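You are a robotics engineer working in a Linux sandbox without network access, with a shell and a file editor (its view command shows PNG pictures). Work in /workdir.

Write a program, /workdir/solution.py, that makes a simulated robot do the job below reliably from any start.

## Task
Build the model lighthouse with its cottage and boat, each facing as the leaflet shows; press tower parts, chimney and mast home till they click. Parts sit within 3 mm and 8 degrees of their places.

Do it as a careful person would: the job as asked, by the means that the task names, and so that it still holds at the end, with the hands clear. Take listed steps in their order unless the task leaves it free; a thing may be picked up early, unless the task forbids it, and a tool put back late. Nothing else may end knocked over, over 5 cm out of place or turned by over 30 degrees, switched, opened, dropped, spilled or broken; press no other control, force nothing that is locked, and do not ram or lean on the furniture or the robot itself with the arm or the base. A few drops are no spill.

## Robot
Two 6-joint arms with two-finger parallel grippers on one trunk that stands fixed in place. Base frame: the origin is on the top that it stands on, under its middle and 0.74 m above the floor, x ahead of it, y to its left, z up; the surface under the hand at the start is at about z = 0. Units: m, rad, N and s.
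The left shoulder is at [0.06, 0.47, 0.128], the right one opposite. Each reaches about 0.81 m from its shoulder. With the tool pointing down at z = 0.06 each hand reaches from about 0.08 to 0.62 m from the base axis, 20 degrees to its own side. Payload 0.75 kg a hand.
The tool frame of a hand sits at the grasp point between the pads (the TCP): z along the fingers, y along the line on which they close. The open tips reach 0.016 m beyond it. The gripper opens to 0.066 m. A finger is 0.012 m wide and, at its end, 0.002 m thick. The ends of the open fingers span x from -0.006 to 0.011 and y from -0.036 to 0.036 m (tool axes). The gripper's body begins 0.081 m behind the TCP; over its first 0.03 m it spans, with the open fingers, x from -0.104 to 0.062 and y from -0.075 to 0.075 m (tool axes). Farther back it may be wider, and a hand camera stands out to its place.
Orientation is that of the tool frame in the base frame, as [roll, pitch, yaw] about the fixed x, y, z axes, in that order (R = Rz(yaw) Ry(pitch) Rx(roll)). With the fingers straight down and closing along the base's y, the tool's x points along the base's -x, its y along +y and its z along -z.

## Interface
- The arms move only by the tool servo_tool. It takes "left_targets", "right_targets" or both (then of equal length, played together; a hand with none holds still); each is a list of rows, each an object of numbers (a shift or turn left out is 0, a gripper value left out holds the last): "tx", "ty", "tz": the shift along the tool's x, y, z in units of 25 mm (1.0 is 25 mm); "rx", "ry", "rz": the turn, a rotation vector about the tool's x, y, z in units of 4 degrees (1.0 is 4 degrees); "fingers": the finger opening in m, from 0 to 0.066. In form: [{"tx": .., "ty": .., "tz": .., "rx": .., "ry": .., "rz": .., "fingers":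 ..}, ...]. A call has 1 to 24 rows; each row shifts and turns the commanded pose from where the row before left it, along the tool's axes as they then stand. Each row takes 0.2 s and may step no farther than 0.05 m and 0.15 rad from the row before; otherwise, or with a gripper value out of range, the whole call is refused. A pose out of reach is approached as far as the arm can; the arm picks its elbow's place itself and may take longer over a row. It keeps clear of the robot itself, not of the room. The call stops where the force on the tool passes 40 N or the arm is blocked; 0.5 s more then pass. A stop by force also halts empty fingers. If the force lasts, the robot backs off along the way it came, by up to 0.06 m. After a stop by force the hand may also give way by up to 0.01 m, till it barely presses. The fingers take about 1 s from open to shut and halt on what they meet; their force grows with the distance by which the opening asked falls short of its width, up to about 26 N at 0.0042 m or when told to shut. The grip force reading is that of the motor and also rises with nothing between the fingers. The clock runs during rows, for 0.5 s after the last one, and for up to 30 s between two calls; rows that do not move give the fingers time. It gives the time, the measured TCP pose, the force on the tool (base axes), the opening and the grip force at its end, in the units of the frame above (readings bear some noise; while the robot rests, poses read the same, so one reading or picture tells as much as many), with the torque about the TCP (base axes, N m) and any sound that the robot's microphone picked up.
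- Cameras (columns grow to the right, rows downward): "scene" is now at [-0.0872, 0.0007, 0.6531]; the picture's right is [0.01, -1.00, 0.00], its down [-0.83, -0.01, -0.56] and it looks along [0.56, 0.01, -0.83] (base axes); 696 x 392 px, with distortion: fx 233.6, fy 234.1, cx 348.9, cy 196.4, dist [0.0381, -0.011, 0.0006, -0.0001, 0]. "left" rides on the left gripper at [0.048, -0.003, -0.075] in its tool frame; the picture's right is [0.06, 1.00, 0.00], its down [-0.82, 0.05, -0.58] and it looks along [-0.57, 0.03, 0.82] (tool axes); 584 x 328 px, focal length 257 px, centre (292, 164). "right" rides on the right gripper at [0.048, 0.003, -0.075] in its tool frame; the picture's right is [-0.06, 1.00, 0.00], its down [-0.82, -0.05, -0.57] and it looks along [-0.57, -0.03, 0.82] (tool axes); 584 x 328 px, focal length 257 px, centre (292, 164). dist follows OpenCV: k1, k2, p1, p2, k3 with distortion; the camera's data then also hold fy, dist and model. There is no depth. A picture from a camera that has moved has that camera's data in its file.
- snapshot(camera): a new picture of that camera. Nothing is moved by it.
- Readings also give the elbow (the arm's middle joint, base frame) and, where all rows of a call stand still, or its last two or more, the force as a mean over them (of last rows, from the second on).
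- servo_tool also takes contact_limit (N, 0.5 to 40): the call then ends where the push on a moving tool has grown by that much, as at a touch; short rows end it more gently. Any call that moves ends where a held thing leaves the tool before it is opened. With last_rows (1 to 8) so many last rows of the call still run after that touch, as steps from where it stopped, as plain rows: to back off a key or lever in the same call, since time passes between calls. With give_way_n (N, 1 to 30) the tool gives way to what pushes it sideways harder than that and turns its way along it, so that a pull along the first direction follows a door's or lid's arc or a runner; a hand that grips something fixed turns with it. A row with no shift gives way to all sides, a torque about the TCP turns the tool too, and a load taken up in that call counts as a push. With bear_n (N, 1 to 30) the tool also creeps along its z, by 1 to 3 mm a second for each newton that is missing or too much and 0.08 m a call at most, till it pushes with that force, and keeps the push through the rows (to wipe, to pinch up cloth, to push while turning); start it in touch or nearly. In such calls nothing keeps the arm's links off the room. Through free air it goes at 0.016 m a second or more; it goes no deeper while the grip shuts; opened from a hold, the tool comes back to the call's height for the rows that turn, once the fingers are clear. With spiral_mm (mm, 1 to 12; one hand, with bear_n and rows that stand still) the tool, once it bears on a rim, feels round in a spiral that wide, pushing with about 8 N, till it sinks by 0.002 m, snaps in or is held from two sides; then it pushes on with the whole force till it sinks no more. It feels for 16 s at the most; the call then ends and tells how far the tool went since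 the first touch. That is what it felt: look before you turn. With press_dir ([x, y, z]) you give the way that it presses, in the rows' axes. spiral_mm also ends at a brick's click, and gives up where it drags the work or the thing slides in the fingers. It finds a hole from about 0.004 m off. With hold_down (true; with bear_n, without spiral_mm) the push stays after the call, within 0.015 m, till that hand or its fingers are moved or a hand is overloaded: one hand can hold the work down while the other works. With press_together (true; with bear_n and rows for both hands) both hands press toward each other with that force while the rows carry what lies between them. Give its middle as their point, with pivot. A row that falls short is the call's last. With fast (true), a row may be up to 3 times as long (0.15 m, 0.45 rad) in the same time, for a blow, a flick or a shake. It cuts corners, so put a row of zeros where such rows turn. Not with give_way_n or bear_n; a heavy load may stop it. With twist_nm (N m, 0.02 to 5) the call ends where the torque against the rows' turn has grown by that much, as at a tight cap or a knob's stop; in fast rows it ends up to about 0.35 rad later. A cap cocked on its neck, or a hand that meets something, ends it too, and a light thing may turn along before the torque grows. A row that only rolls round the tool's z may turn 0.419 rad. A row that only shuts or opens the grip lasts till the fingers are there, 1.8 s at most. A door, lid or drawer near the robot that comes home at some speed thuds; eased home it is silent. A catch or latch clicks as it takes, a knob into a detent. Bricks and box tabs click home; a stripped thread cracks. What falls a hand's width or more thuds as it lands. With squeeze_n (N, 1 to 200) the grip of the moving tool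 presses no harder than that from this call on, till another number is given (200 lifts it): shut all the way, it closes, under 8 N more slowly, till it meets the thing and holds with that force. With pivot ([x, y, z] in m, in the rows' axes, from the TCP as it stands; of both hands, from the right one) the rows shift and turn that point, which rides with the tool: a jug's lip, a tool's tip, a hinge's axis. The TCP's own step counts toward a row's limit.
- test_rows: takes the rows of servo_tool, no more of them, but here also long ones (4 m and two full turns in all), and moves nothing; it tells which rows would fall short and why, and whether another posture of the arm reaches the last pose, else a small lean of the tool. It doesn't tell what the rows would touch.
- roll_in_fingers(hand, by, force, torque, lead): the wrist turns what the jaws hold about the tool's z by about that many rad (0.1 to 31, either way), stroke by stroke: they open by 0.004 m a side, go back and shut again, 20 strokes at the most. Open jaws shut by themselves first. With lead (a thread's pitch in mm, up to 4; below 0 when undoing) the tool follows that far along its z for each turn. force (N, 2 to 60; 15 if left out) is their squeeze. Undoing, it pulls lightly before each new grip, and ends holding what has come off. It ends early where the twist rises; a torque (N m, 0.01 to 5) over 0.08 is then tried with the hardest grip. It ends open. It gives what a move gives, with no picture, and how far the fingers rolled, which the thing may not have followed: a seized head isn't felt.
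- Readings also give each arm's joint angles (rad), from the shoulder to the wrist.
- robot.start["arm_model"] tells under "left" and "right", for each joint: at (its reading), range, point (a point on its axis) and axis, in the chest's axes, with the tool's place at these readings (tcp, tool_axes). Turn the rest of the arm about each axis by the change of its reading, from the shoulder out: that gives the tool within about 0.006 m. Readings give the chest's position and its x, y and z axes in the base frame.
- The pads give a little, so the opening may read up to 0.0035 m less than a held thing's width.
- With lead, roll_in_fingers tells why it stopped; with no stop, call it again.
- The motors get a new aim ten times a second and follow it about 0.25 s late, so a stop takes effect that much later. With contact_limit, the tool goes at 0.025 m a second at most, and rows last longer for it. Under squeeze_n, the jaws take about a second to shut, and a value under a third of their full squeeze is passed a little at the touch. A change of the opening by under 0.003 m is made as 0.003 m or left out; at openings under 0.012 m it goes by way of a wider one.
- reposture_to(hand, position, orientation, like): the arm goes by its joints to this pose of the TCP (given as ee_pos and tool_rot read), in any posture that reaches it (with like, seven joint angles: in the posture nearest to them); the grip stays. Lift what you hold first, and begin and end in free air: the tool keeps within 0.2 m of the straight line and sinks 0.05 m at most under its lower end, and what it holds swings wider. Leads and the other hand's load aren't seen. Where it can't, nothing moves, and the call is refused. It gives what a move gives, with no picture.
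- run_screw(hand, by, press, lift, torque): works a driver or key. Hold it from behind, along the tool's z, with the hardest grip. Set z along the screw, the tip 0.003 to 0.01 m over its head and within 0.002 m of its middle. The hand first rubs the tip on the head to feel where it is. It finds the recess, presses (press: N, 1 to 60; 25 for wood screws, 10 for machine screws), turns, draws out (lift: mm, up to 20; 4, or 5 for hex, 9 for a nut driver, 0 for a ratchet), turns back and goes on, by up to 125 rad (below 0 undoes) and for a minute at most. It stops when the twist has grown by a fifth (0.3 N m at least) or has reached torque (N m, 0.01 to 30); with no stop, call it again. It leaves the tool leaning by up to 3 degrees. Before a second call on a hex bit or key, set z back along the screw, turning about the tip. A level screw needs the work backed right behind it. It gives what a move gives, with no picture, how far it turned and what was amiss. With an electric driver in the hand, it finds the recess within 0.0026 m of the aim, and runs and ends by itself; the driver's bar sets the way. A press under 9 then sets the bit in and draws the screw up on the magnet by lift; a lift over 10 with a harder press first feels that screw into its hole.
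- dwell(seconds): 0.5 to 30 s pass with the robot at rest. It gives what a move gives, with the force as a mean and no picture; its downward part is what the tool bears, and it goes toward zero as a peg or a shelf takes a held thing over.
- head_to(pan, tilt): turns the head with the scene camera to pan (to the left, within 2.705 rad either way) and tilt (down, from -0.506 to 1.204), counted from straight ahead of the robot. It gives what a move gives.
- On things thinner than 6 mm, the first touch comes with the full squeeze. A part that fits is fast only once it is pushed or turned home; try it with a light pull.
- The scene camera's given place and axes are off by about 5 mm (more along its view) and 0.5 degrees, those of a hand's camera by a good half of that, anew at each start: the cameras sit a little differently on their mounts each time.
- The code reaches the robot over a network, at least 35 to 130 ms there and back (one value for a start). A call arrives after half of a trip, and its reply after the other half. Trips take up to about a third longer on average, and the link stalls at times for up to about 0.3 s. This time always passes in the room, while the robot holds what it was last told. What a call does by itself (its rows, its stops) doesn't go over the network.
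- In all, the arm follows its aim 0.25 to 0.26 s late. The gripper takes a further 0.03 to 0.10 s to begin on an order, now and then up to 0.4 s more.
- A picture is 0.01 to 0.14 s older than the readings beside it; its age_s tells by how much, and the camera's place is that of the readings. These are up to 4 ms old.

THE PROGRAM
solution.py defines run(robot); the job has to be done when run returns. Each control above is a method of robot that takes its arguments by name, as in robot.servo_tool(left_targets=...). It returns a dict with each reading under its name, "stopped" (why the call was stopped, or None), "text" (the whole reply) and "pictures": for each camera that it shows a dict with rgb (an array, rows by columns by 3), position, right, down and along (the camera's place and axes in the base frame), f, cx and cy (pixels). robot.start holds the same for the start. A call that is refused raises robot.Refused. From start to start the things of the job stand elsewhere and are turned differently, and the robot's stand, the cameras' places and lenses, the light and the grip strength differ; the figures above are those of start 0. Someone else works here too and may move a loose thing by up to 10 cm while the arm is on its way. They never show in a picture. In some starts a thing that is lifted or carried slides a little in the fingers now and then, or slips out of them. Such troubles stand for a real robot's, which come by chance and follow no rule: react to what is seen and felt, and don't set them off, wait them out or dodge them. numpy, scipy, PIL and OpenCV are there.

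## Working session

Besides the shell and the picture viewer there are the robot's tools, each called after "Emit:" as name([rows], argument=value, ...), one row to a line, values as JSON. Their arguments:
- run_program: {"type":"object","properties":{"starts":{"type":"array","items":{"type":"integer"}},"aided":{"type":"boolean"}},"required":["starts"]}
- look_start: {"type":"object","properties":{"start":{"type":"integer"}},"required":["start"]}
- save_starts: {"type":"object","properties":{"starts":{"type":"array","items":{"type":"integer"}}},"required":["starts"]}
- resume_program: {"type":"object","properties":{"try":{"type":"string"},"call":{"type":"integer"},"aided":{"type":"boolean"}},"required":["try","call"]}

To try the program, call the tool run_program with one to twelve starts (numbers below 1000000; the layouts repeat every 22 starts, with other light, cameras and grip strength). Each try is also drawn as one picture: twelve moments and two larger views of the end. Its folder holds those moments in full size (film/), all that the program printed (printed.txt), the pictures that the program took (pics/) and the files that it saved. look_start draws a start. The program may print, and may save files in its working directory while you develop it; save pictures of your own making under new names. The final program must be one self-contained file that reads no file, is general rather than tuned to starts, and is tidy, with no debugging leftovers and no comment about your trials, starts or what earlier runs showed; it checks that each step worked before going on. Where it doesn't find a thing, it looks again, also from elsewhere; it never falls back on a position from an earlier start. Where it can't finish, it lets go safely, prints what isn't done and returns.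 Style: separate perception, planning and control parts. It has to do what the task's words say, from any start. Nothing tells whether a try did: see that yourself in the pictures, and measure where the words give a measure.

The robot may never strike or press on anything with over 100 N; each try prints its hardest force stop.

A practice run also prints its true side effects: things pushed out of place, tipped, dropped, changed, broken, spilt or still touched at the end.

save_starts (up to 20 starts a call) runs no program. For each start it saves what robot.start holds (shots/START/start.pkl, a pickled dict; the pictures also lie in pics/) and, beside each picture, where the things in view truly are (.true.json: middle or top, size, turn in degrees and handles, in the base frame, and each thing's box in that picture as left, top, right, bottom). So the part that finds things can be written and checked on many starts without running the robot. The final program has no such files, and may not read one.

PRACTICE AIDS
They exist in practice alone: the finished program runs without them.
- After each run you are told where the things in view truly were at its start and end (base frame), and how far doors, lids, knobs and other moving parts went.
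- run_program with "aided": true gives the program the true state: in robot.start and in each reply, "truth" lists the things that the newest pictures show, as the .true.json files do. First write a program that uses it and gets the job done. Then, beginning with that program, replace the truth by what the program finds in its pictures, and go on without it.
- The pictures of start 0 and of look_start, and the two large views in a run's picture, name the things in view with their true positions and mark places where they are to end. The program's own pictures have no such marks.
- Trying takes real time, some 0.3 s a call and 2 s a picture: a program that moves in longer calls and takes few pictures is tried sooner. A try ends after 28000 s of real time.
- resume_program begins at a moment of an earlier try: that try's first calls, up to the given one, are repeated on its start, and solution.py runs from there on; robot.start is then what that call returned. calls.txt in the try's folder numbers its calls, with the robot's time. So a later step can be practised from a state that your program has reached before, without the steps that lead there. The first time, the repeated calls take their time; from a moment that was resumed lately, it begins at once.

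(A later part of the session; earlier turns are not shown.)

View /workdir/pics/a.png

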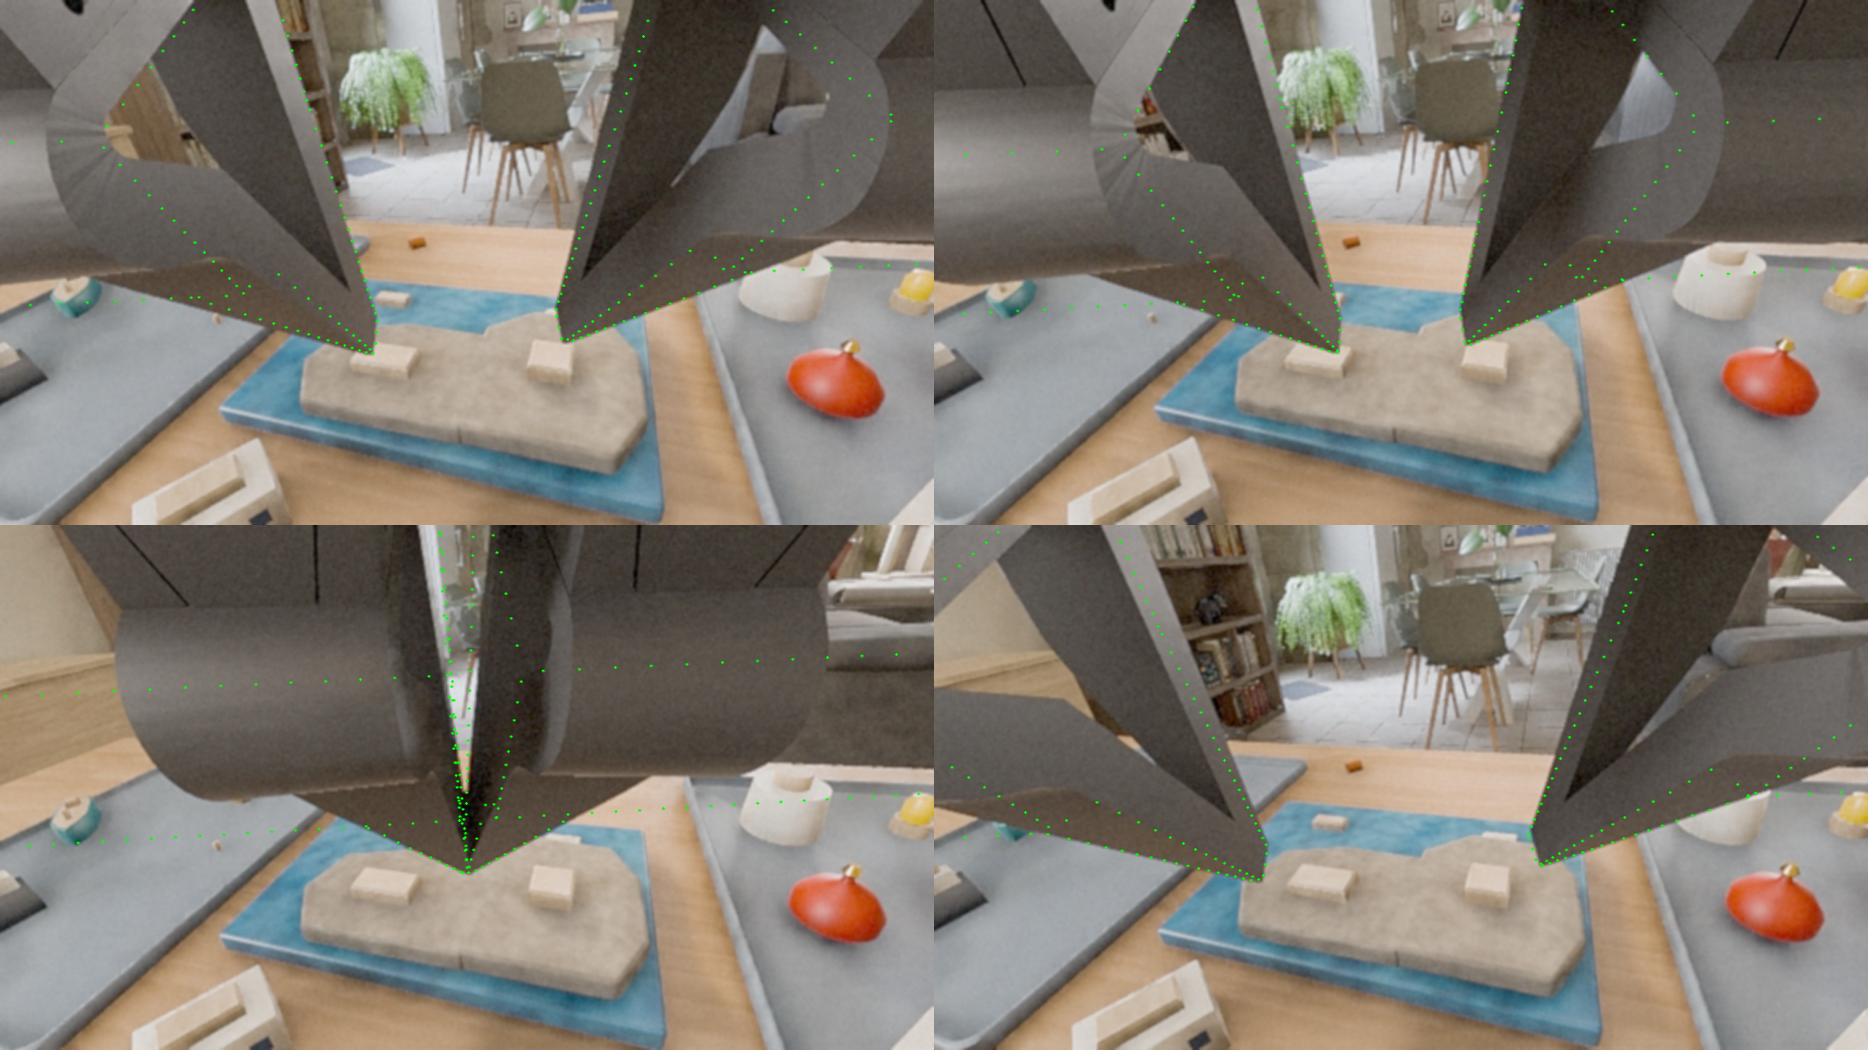

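```bash
cd /workdir && ls -la . src dev && cat src/00_head.py src/10_frames.py src/20_shapes.py
```

```text
.:
total 52
drwxr-xr-x  8 agent agent 4096 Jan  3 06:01 .
drwxr-xr-x 22 root  root  4096 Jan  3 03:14 ..
-rw-r--r--  1 agent agent  338 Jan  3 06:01 build.py
drwxr-xr-x  3 agent agent 4096 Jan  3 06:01 dev
drwxr-xr-x  2 agent agent 4096 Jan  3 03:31 pics
drwxr-xr-x 10 agent agent 4096 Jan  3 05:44 runs
drwxr-xr-x 28 agent agent 4096 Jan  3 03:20 shots
-rw-r--r--  1 agent agent  437 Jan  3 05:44 solution.py
drwxr-xr-x  2 agent agent 4096 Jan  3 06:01 src
drwxr-xr-x  3 agent agent 4096 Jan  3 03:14 start0
-rw-r--r--  1 agent agent  456 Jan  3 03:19 tab.py
-rw-r--r--  1 agent agent  747 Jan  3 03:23 up.py

dev:
total 152
drwxr-xr-x 3 agent agent  4096 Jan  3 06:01 .
drwxr-xr-x 8 agent agent  4096 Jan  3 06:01 ..
drwxr-xr-x 2 agent agent  4096 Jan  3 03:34 __pycache__
-rw-r--r-- 1 agent agent  2230 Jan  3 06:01 aid.py
-rw-r--r-- 1 agent agent  3768 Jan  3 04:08 ba.py
-rw-r--r-- 1 agent agent 17336 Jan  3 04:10 cams.pkl
-rw-r--r-- 1 agent agent  4666 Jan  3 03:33 ex.py
-rw-r--r-- 1 agent agent   244 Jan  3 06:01 lib.py
-rw-r--r-- 1 agent agent  8626 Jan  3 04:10 objs.pkl
-rw-r--r-- 1 agent agent  4722 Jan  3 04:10 par.json
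-rw-r--r-- 1 agent agent   852 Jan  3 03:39 rect.py
-rw-r--r-- 1 agent agent  9979 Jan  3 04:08 shapes.py
-rw-r--r-- 1 agent agent   575 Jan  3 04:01 t1.py
-rw-r--r-- 1 agent agent  2062 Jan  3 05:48 t10.py
-rw-r--r-- 1 agent agent  1148 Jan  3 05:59 t11.py
-rw-r--r-- 1 agent agent   837 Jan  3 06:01 t12.py
-rw-r--r-- 1 agent agent   561 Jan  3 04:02 t2.py
-rw-r--r-- 1 agent agent  1790 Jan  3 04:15 t3.py
-rw-r--r-- 1 agent agent   516 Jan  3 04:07 t4.py
-rw-r--r-- 1 agent agent   803 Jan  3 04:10 t5.py
-rw-r--r-- 1 agent agent   848 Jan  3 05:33 t6.py
-rw-r--r-- 1 agent agent   625 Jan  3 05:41 t7.py
-rw-r--r-- 1 agent agent   952 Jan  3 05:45 t8.py
-rw-r--r-- 1 agent agent   450 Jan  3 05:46 t8b.py
-rw-r--r-- 1 agent agent   397 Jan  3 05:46 t9.py
-rw-r--r-- 1 agent agent  8275 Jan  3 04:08 tk.py

src:
total 60
drwxr-xr-x 2 agent agent  4096 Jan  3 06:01 .
drwxr-xr-x 8 agent agent  4096 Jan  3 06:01 ..
-rw-r--r-- 1 agent agent   771 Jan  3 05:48 00_head.py
-rw-r--r-- 1 agent agent  2372 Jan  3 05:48 10_frames.py
-rw-r--r-- 1 agent agent 14218 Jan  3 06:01 20_shapes.py
-rw-r--r-- 1 agent agent  3127 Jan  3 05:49 30_kin.py
-rw-r--r-- 1 agent agent 12560 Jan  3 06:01 40_vision.py
-rw-r--r-- 1 agent agent  5849 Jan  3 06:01 50_belief.py
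"""Builds the model lighthouse, its cottage and its boat on the island.

Geometry    frames, the shapes of the kit and the kinematics of the arms
Perception  finds things in pictures and keeps a joint estimate of things, arms and cameras
Planning    chooses grasps, regrasps, viewpoints and collision-free paths
Control     moves the soft arms accurately, picks, fits, presses and checks each part

Lengths are in metres and angles in radians, except in the shapes, which are drawn in millimetres.
"""
from dataclasses import dataclass, field
from functools import lru_cache

import cv2
import numpy as np
from scipy.spatial.transform import Rotation

MM = 0.001
DEG = np.pi / 180
UP = np.array([0.0, 0.0, 1.0])


class Trouble(Exception):
    """A step did not work."""
# ======================================================================================
# Geometry: frames
# ======================================================================================

def turn(axis, angle):
    """Rotation matrices about the x (0), y (1) or z (2) axis."""
    angle = np.asarray(angle, float)
    i, j = (axis + 1) % 3, (axis + 2) % 3
    out = np.zeros(angle.shape + (3, 3))
    out[..., axis, axis] = 1
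    out[..., i, i] = out[..., j, j] = np.cos(angle)
    out[..., j, i] = np.sin(angle)
    out[..., i, j] = -out[..., j, i]
    return out


def frame(position=(0, 0, 0), rotation=np.eye(3)):
    position = np.asarray(position, float)
    out = np.zeros(np.broadcast_shapes(position.shape[:-1], rotation.shape[:-2]) + (4, 4))
    out[..., :3, :3], out[..., :3, 3], out[..., 3, 3] = rotation, position, 1
    return out


def inverse(pose):
    back = np.swapaxes(pose[..., :3, :3], -1, -2)
    return frame(-(back @ pose[..., :3, 3:])[..., 0], back)


def apply(pose, points):
    return np.asarray(points, float) @ np.swapaxes(pose[..., :3, :3], -1, -2) + (
        pose[:3, 3] if pose.ndim == 2 else pose[..., None, :3, 3])


def shifted(pose, shift):
    return frame(pose[..., :3, 3] + shift, pose[..., :3, :3])


def nudge(pose, step):
    """The pose shifted by step[:3] and turned about its own origin by the rotation vector step[3:]."""
    return frame(pose[:3, 3] + step[:3], cv2.Rodrigues(np.array(step[3:], float))[0] @ pose[:3, :3])


def difference(goal, pose):
    """The step that nudges pose to goal."""
    return np.r_[goal[:3, 3] - pose[:3, 3], Rotation.from_matrix(goal[:3, :3] @ pose[:3, :3].T).as_rotvec()]


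def lever(offset):
    """Carries a small step of a rigid body over to a point of it that lies at offset."""
    x, y, z = offset
    out = np.eye(6)
    out[:3, 3:] = [[0, z, -y], [-z, 0, x], [y, -x, 0]]
    return out


def norm(vectors):
    return np.linalg.norm(vectors, axis=-1)


def unit(vectors):
    return vectors / np.maximum(norm(vectors)[..., None], 1e-12)


def heading(pose):
    return np.arctan2(pose[1, 0], pose[0, 0])


def wrap(angle):
    return (angle + np.pi) % (2 * np.pi) - np.pi


def spread(shift, angle):
    """A 6 x 6 covariance from the standard deviations of shift and angle (numbers or triples)."""
    return np.diag(np.r_[np.ones(3) * shift, np.ones(3) * angle] ** 2)
# ======================================================================================
# Geometry: shapes (millimetres)
# ======================================================================================

MATERIALS = ("none", "white", "wood", "red", "black", "glass", "yellow", "brass", "slate", "teal", "brown", "clay",
             "navy", "sea", "rock", "stone", "tray", "finger", "table", "card")


def loft(rings, materials):
    """A surface through rings of equally many points, as corners, triangles and their materials."""
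    count = len(rings[0])
    if isinstance(materials, str):
        materials = [materials] * (len(rings) - 1)
    a = (np.arange(len(materials))[:, None] * count + np.arange(count)).ravel()
    b = a - a % count + (a + 1) % count
    paint = np.repeat([MATERIALS.index(name) for name in materials], count)
    return np.vstack(rings), np.r_[np.c_[a, b, b + count], np.c_[a, b + count, a + count]], np.r_[paint, paint]


def level(outline, z):
    return np.c_[np.asarray(outline, float), np.full(len(outline), z)]


def lathe(profile, materials, at=(0, 0), count=36):
    angles = np.arange(count) * 2 * np.pi / count
    return loft([level(np.c_[np.cos(angles), np.sin(angles)] * radius + at, z) for radius, z in profile], materials)


def hub(ring):
    return np.tile(np.mean(ring, 0), (len(ring), 1))


def closed(rings, material):
    return loft([hub(rings[0]), *rings, hub(rings[-1])], material)


def rectangle(width, depth, at=(0, 0)):
    return np.array([(-width, -depth), (width, -depth), (width, depth), (-width, depth)]) / 2 + at


def rounded(width, depth, radius):
    angles = (np.arange(4)[:, None] + np.linspace(0, 1, 5)) * np.pi / 2
    corners = np.array([(1, 1), (-1, 1), (-1, -1), (1, -1)])[:, None] * (width / 2 - radius, depth / 2 - radius)
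    return (np.stack([np.cos(angles), np.sin(angles)], -1) * radius + corners).reshape(-1, 2)


def inset(outline, by):
    along = unit(np.roll(outline, -1, 0) - outline)
    inward = np.c_[-along[:, 1], along[:, 0]]
    mitre = inward + np.roll(inward, 1, 0)
    return outline + by * mitre / (mitre * inward).sum(1, keepdims=True)


def prism(outline, low, high, material, chamfer=0.0, drop=None):
    outline, drop = np.asarray(outline, float), chamfer if drop is None else drop
    return closed([level(outline, low), level(outline, high - drop), level(inset(outline, chamfer), high)], material)


def round_peg(radius, low, high, at=(0, 0), count=32):
    return lathe([(0, low), (radius, low), (radius, high - 2), (radius - 1, high), (0, high)], "wood", at, count)


def square_peg(width, depth, low, high, at=(0, 0)):
    return prism(rectangle(width, depth, at), low, high, "wood", 1.3, 1.9)


def pane(left, right, low, high, y, quarter=0, y_high=None):
    """A painted door or window on the wall that faces -y, turned by so many quarters."""
    y_high = y if y_high is None else y_high
    ring = np.array([(left, y, low), (right, y, low), (right, y_high, high), (left, y_high, high)])
    ring = ring @ turn(2, quarter * np.pi / 2).T
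    return loft([ring, hub(ring)], "navy")


class Mesh:
    """Triangles, and the edges among them that can show in a picture."""

    def __init__(self, pieces):
        corners, faces, paints, offset = [], [], [], 0
        for points, triangles, paint in pieces:
            _, first, same = np.unique(np.round(points, 6) + 0.0, axis=0, return_index=True, return_inverse=True)
            corners.append(points * MM)
            faces.append(first[same.ravel()][triangles] + offset)
            paints.append(paint)
            offset += len(points)
        self.corners, faces = np.vstack(corners), np.vstack(faces)
        a, b, c = self.corners[faces.T]
        normals = np.cross(b - a, c - a)
        real = norm(normals) > 1e-12
        self.faces, self.normals, self.paint = faces[real], unit(normals[real]), np.concatenate(paints)[real]
        beside = {}
        for index, face in enumerate(self.faces):
            for pair in zip(face, np.roll(face, 1)):
                beside.setdefault((min(pair), max(pair)), []).append(index)
        sides = np.array([(faces[0], faces[-1]) for faces in beside.values()])
        flatness = (self.normals[sides[:, 0]] * self.normals[sides[:, 1]]).sum(1)
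        crease = (flatness < 0.55) | (np.ptp(self.paint[sides], axis=1) > 0) | (sides[:, 0] == sides[:, 1])
        keep = crease | (flatness < 0.9999)
        self.edges, self.sides, self.crease = np.array(list(beside))[keep], sides[keep], crease[keep]
        self.low, self.high = self.corners.min(0), self.corners.max(0)
        self.middle = (self.low + self.high) / 2
        self.radius = norm(self.corners - self.middle).max()


def block(width, depth, low, high, at=(0, 0), radius=0.0, pose=np.eye(4)):
    """A collision solid: its frame, its half sizes and the radius of its upright edges."""
    middle = frame(np.array([*at, (low + high) / 2]) * MM)
    return pose @ middle, np.array([width, depth, high - low]) / 2 * MM, radius * MM


def drum(radius, low, high, at=(0, 0)):
    return block(2 * radius, 2 * radius, low, high, at, radius)


@dataclass(eq=False)
class Kind:
    """A piece of the kit: how it looks, where it goes and how it can be held."""
    name: str
    mesh: Mesh
    solids: list
    round: bool = False     # it looks the same at every turn about its axis
    on: str = None          # the piece that it goes onto
    seat: tuple = None      # its place in that piece's frame
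    depth: float = 0        # how far it slides on
    clicks: bool = False
    grips: tuple = ()       # azimuth of the closing line (degrees), width, point of contact, how far behind the tips


ROCK = np.array([(-99.8, 65.6), (-113.7, 39.9), (-111.8, -5.2), (-95.8, -30.2), (-49.1, -33.4), (-22.2, -12.2),
                 (-21.3, -4.3), (29.7, -5.9), (69.6, 6.1), (79.6, 40.1), (61.6, 68.2), (-33.9, 66.5)])
SEA_TOP, ROCK_TOP, TRAY_FLOOR = 16, 30, 4
TOWER_AT, COTTAGE_AT, BOAT_AT = (-66, 18), (26, 34), (62, -43)


def island_kind():
    sea = rectangle(240, 150)
    pieces = [closed([level(inset(sea, 2), 0), level(sea, 2), level(sea, SEA_TOP - 2), level(inset(sea, 2), SEA_TOP)], "sea"),
              loft([level(ROCK, SEA_TOP), level(ROCK, ROCK_TOP - 2), level(inset(ROCK, 1.4), ROCK_TOP),
                    level(ROCK * 0 + (-45, 25), ROCK_TOP)], "rock"),
              square_peg(22, 22, ROCK_TOP, 40, TOWER_AT), square_peg(36, 18, ROCK_TOP, 38, COTTAGE_AT),
              square_peg(26, 11, SEA_TOP, 23, BOAT_AT)]
    pieces += [prism(rectangle(23, 7.3, (-66, -36.3 - 7.3 * step)), SEA_TOP, 26 - 4 * step, "stone") for step in range(3)]
    return Kind("island", Mesh(pieces), [block(240, 150, 0, SEA_TOP), block(94, 100, 0, ROCK_TOP, (-67, 16), 22),
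                                         block(130, 74, 0, ROCK_TOP, (15, 31), 15), block(23, 22, 0, 25, (-66, -43)),
                                         block(22, 22, 0, 40, TOWER_AT), block(36, 18, 0, 38, COTTAGE_AT),
                                         block(26, 11, 0, 23, BOAT_AT)])


def ring_kind(name, material, below, above, peg, on, seat, height=34, door=False):
    pieces = [lathe([(0, 0), (below, 0), (above, height), (0, height)], material, count=40),
              round_peg(peg, height, height + 10)]
    if door:
        pieces.append(pane(-6.2, 6.2, 2, 25, -below - 0.1, y_high=-below + 1.4))
    grips = [(azimuth, below + above, (0, 0, height * 0.55), 13) for azimuth in (range(0, 360, 15) if door else [0])]
    return Kind(name, Mesh(pieces), [drum(below, 0, height / 2), drum((below + above) / 2, 0, height),
                                     drum(peg, 0, height + 10)], not door, on, seat, 10, True, tuple(grips))


def tower_kinds():
    gallery = [lathe([(0, 0), (15.5, 0), (17.1, 9), (27, 9), (27, 20.7), (23.8, 20.7), (23.8, 14), (0, 14)], "black", count=40),
               lathe([(12, 14), (12, 20.5), (11, 22), (4, 22), (4, 14), (0, 14)], ["wood"] * 3 + ["black"] * 2)]
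    beacon = [lathe([(0, 0), (3, 0), (3, 7.5), (7.5, 7.5), (7.5, 19), (5.7, 23.5), (2.4, 26), (0, 26)], "yellow", count=24)]
    glass = [lathe([(12, 0), (15.6, 0), (15.6, 38), (12, 38), (12, 0)], "glass", count=40)]
    dome = [lathe([(0, 0), (11, 0), (11, 6.4), (18.5, 6.4), (19, 14), (18, 16), (15, 21), (10.5, 26), (2.4, 29.6),
                   (2.4, 35), (3.8, 35.5), (1.8, 40), (0, 40)], ["red"] * 9 + ["brass"] * 3)]
    return [
        ring_kind("foot", "white", 29, 26.6, 13.4, "island", (*TOWER_AT, ROCK_TOP), 38, door=True),
        ring_kind("wide red ring", "red", 26.2, 24, 12.1, "foot", (0, 0, 38)),
        ring_kind("wide white ring", "white", 24.1, 21.8, 10.3, "wide red ring", (0, 0, 34)),
        ring_kind("narrow red ring", "red", 21.1, 18.9, 9.2, "wide white ring", (0, 0, 34)),
        ring_kind("narrow white ring", "white", 19.1, 17.2, 7.4, "narrow red ring", (0, 0, 34)),
        Kind("gallery", Mesh(gallery), [drum(17, 0, 22), drum(27, 9, 21)], True, "narrow white ring", (0, 0, 34), 10, True,
             ((0, 54, (0, 0, 15), 8),)),
        Kind("beacon", Mesh(beacon), [drum(3, 0, 8), drum(7.5, 7.5, 26)], True, "gallery", (0, 0, 14.5), 7.5, True,
             ((0, 15, (0, 0, 17), 5),)),
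        Kind("glass", Mesh(glass), [drum(15.6, 0, 38)], True, "gallery", (0, 0, 14), 8, True, ((0, 31, (0, 0, 25), 12),)),
        Kind("dome", Mesh(dome), [drum(11, 0, 26), drum(19, 6.4, 18), drum(4, 0, 40)], True, "glass", (0, 0, 31.6), 6.4, True,
             ((0, 38, (0, 0, 11.5), 7),))]


def cottage_kinds():
    walls = [prism(rectangle(52, 34), 0, 27.5, "white"), square_peg(32, 16, 27.5, 35), pane(-4.4, 4.4, 0.3, 17.7, -17.1),
             pane(12, 20, 10.5, 19.2, -17.1), pane(-20, -12, 10.5, 19.2, -17.1)]
    gables = [np.array([(x, -20, 0), (x, 20, 0), (x, 20, 8.5), (x, 0, 22.7), (x, -20, 8.5)]) for x in (-28, 28)]
    stack = np.array([(10, -7, 17.7), (24, -7, 17.7), (24, 0, 22.7), (24, 7, 17.7), (10, 7, 17.7), (10, 0, 22.7)])
    roof = [closed(gables, "slate"), closed([stack, level(stack[:, :2], 28.6)], "white"), round_peg(3, 28.6, 38, (17, 0), 16)]
    chimney = [lathe([(3.5, 8), (3.5, 0), (6.3, 0), (6.3, 16), (3.5, 16), (3.5, 8)], ["black"] + ["clay"] * 3 + ["black"], count=24)]
    return [
        Kind("cottage", Mesh(walls), [block(52, 34, 0, 27.5), block(32, 16, 0, 35)], False, "island", (*COTTAGE_AT, ROCK_TOP),
             8, False, tuple((azimuth, 52 if azimuth % 180 else 34, (0, 0, 17), 11) for azimuth in (0, 90, 180, 270))),
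        Kind("roof", Mesh(roof), [block(56, 40, 0, 10), block(56, 20, 0, 20), block(14, 14, 0, 28.6, (17, 0)),
                                  drum(3, 0, 38, (17, 0))], False, "cottage", (0, 0, 27.5), 7.5, False,
             tuple((azimuth, 56, (0, 0, 11), 7) if azimuth % 180 else (azimuth, 40, (0, 0, 6), 4) for azimuth in (0, 90, 180, 270))),
        Kind("chimney", Mesh(chimney), [drum(6.3, 0, 16)], True, "roof", (17, 0, 28.6), 9.4, True, ((0, 12.6, (0, 0, 9), 4.5),))]


def boat_kinds():
    side = [(-36, 11), (-22.3, 14), (9.8, 14), (26, 8)]
    plan = np.array([(x, -y) for x, y in side] + [(36, 0)] + side[::-1])
    boat = [loft([level(plan * 0, 0), level(plan, 0), level(plan, 17.5), level(plan * (0.915, 0.86) - (0.3, 0), 17.51),
                  level(plan * 0, 17.51)], ["teal"] * 3 + ["wood"]),
            square_peg(10, 10, 17.5, 24.8, (-19, 0)), round_peg(2.6, 17.5, 27, (13, 0), 16)]
    wheelhouse = [prism(rectangle(18, 18), 0, 18.5, "yellow"), prism(rectangle(20.4, 20.4), 18.5, 20, "white")]
    wheelhouse += [pane(-5.3, 5.3, 10.2, 14.8, -9.1, quarter) for quarter in range(4)]
    mast = [lathe([(0, 0), (6, 0), (6, 16), (2.5, 16), (1.8, 58.4), (3.2, 61), (1.9, 64), (0, 64)],
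                  ["brown"] * 4 + ["red"] * 3, count=20)]
    return [
        Kind("boat", Mesh(boat), [block(56, 28, 0, 17.5, (-8, 0), 5), block(30, 14, 0, 17.5, (21, 0), 7),
                                  block(10, 10, 0, 24.8, (-19, 0)), drum(2.6, 0, 27, (13, 0))], False, "island",
             (*BOAT_AT, SEA_TOP), 7, False, ((0, 28, (-5, 0, 10), 7), (180, 28, (-5, 0, 10), 7))),
        Kind("wheelhouse", Mesh(wheelhouse), [block(19, 19, 0, 20)], False, "boat", (-19, 0, 17.5), 7.3, False,
             tuple((azimuth, 18, (0, 0, 11), 6) for azimuth in (0, 90, 180, 270))),
        Kind("mast", Mesh(mast), [drum(6, 0, 16), drum(3, 0, 64)], True, "boat", (13, 0, 17.5), 9.5, True,
             ((0, 12, (0, 0, 10), 5),))]


def fixture_kinds():
    tray = [loft([level(rounded(*size), z) for *size, z in [(264, 313, 14, 0), (271, 321, 14, 6), (268, 318, 12.5, 13),
                                                           (262, 312, 10, 13), (255, 305, 8, 4), (0, 0, 0, 4)]], "tray")]
    rims = [block(8, 321, 0, 13, (x, 0)) for x in (-131.5, 131.5)] + [block(271, 8, 0, 13, (0, y)) for y in (-156.5, 156.5)]
    slope = frame((0, -0.095, 0), turn(0, -30 * DEG))
    board = prism(rectangle(420, 3), 0, 305, "card")
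    leaflet = [prism(rectangle(420, 193), 0, 2, "card"), (apply(slope, board[0] * MM) / MM, *board[1:])]
    leaflet += [closed([np.array([(x + side, -92, 2), (x + side, 84, 2), (x + side, 22, 200)]) for side in (-1.5, 1.5)], "card")
                for x in (-126, 126)]
    return [Kind("tray", Mesh(tray), [block(262, 312, 0, TRAY_FLOOR), *rims]),
            Kind("leaflet", Mesh(leaflet), [block(420, 4, 0, 305, pose=slope), block(256, 110, 0, 150, (0, 30))]),
            Kind("holder", Mesh([lathe([(0, 0), (9.6, 0), (9.6, 11), (0, 11)], "wood", count=24)]), [drum(9.6, 0, 11)], True)]


PARTS = tower_kinds() + cottage_kinds() + boat_kinds()    # in the order of the leaflet's steps
KINDS = {kind.name: kind for kind in [island_kind(), *PARTS, *fixture_kinds()]}


@lru_cache(maxsize=16)
def finger_mesh(opening):
    """Both fingers in the tool frame."""
    pieces = []
    for side in (1, -1):
        sections = [(-60, -12, 27, 2.3, 60), (-41, -8.5, 26, 1.8, 60), (-40, -8.5, 21, 1.8, 19), (16, -2, 7, 0, 1.2)]
        rings = [np.array([(far, inner, z), (near, inner, z), (near, outer, z), (far, outer, z)], float)[::side]
                 for z, far, near, inner, outer in sections]
        pieces.append(closed([(ring + (0, opening / 2 / MM, 0)) * (1, side, 1) for ring in rings], "finger"))
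    return Mesh(pieces)
```

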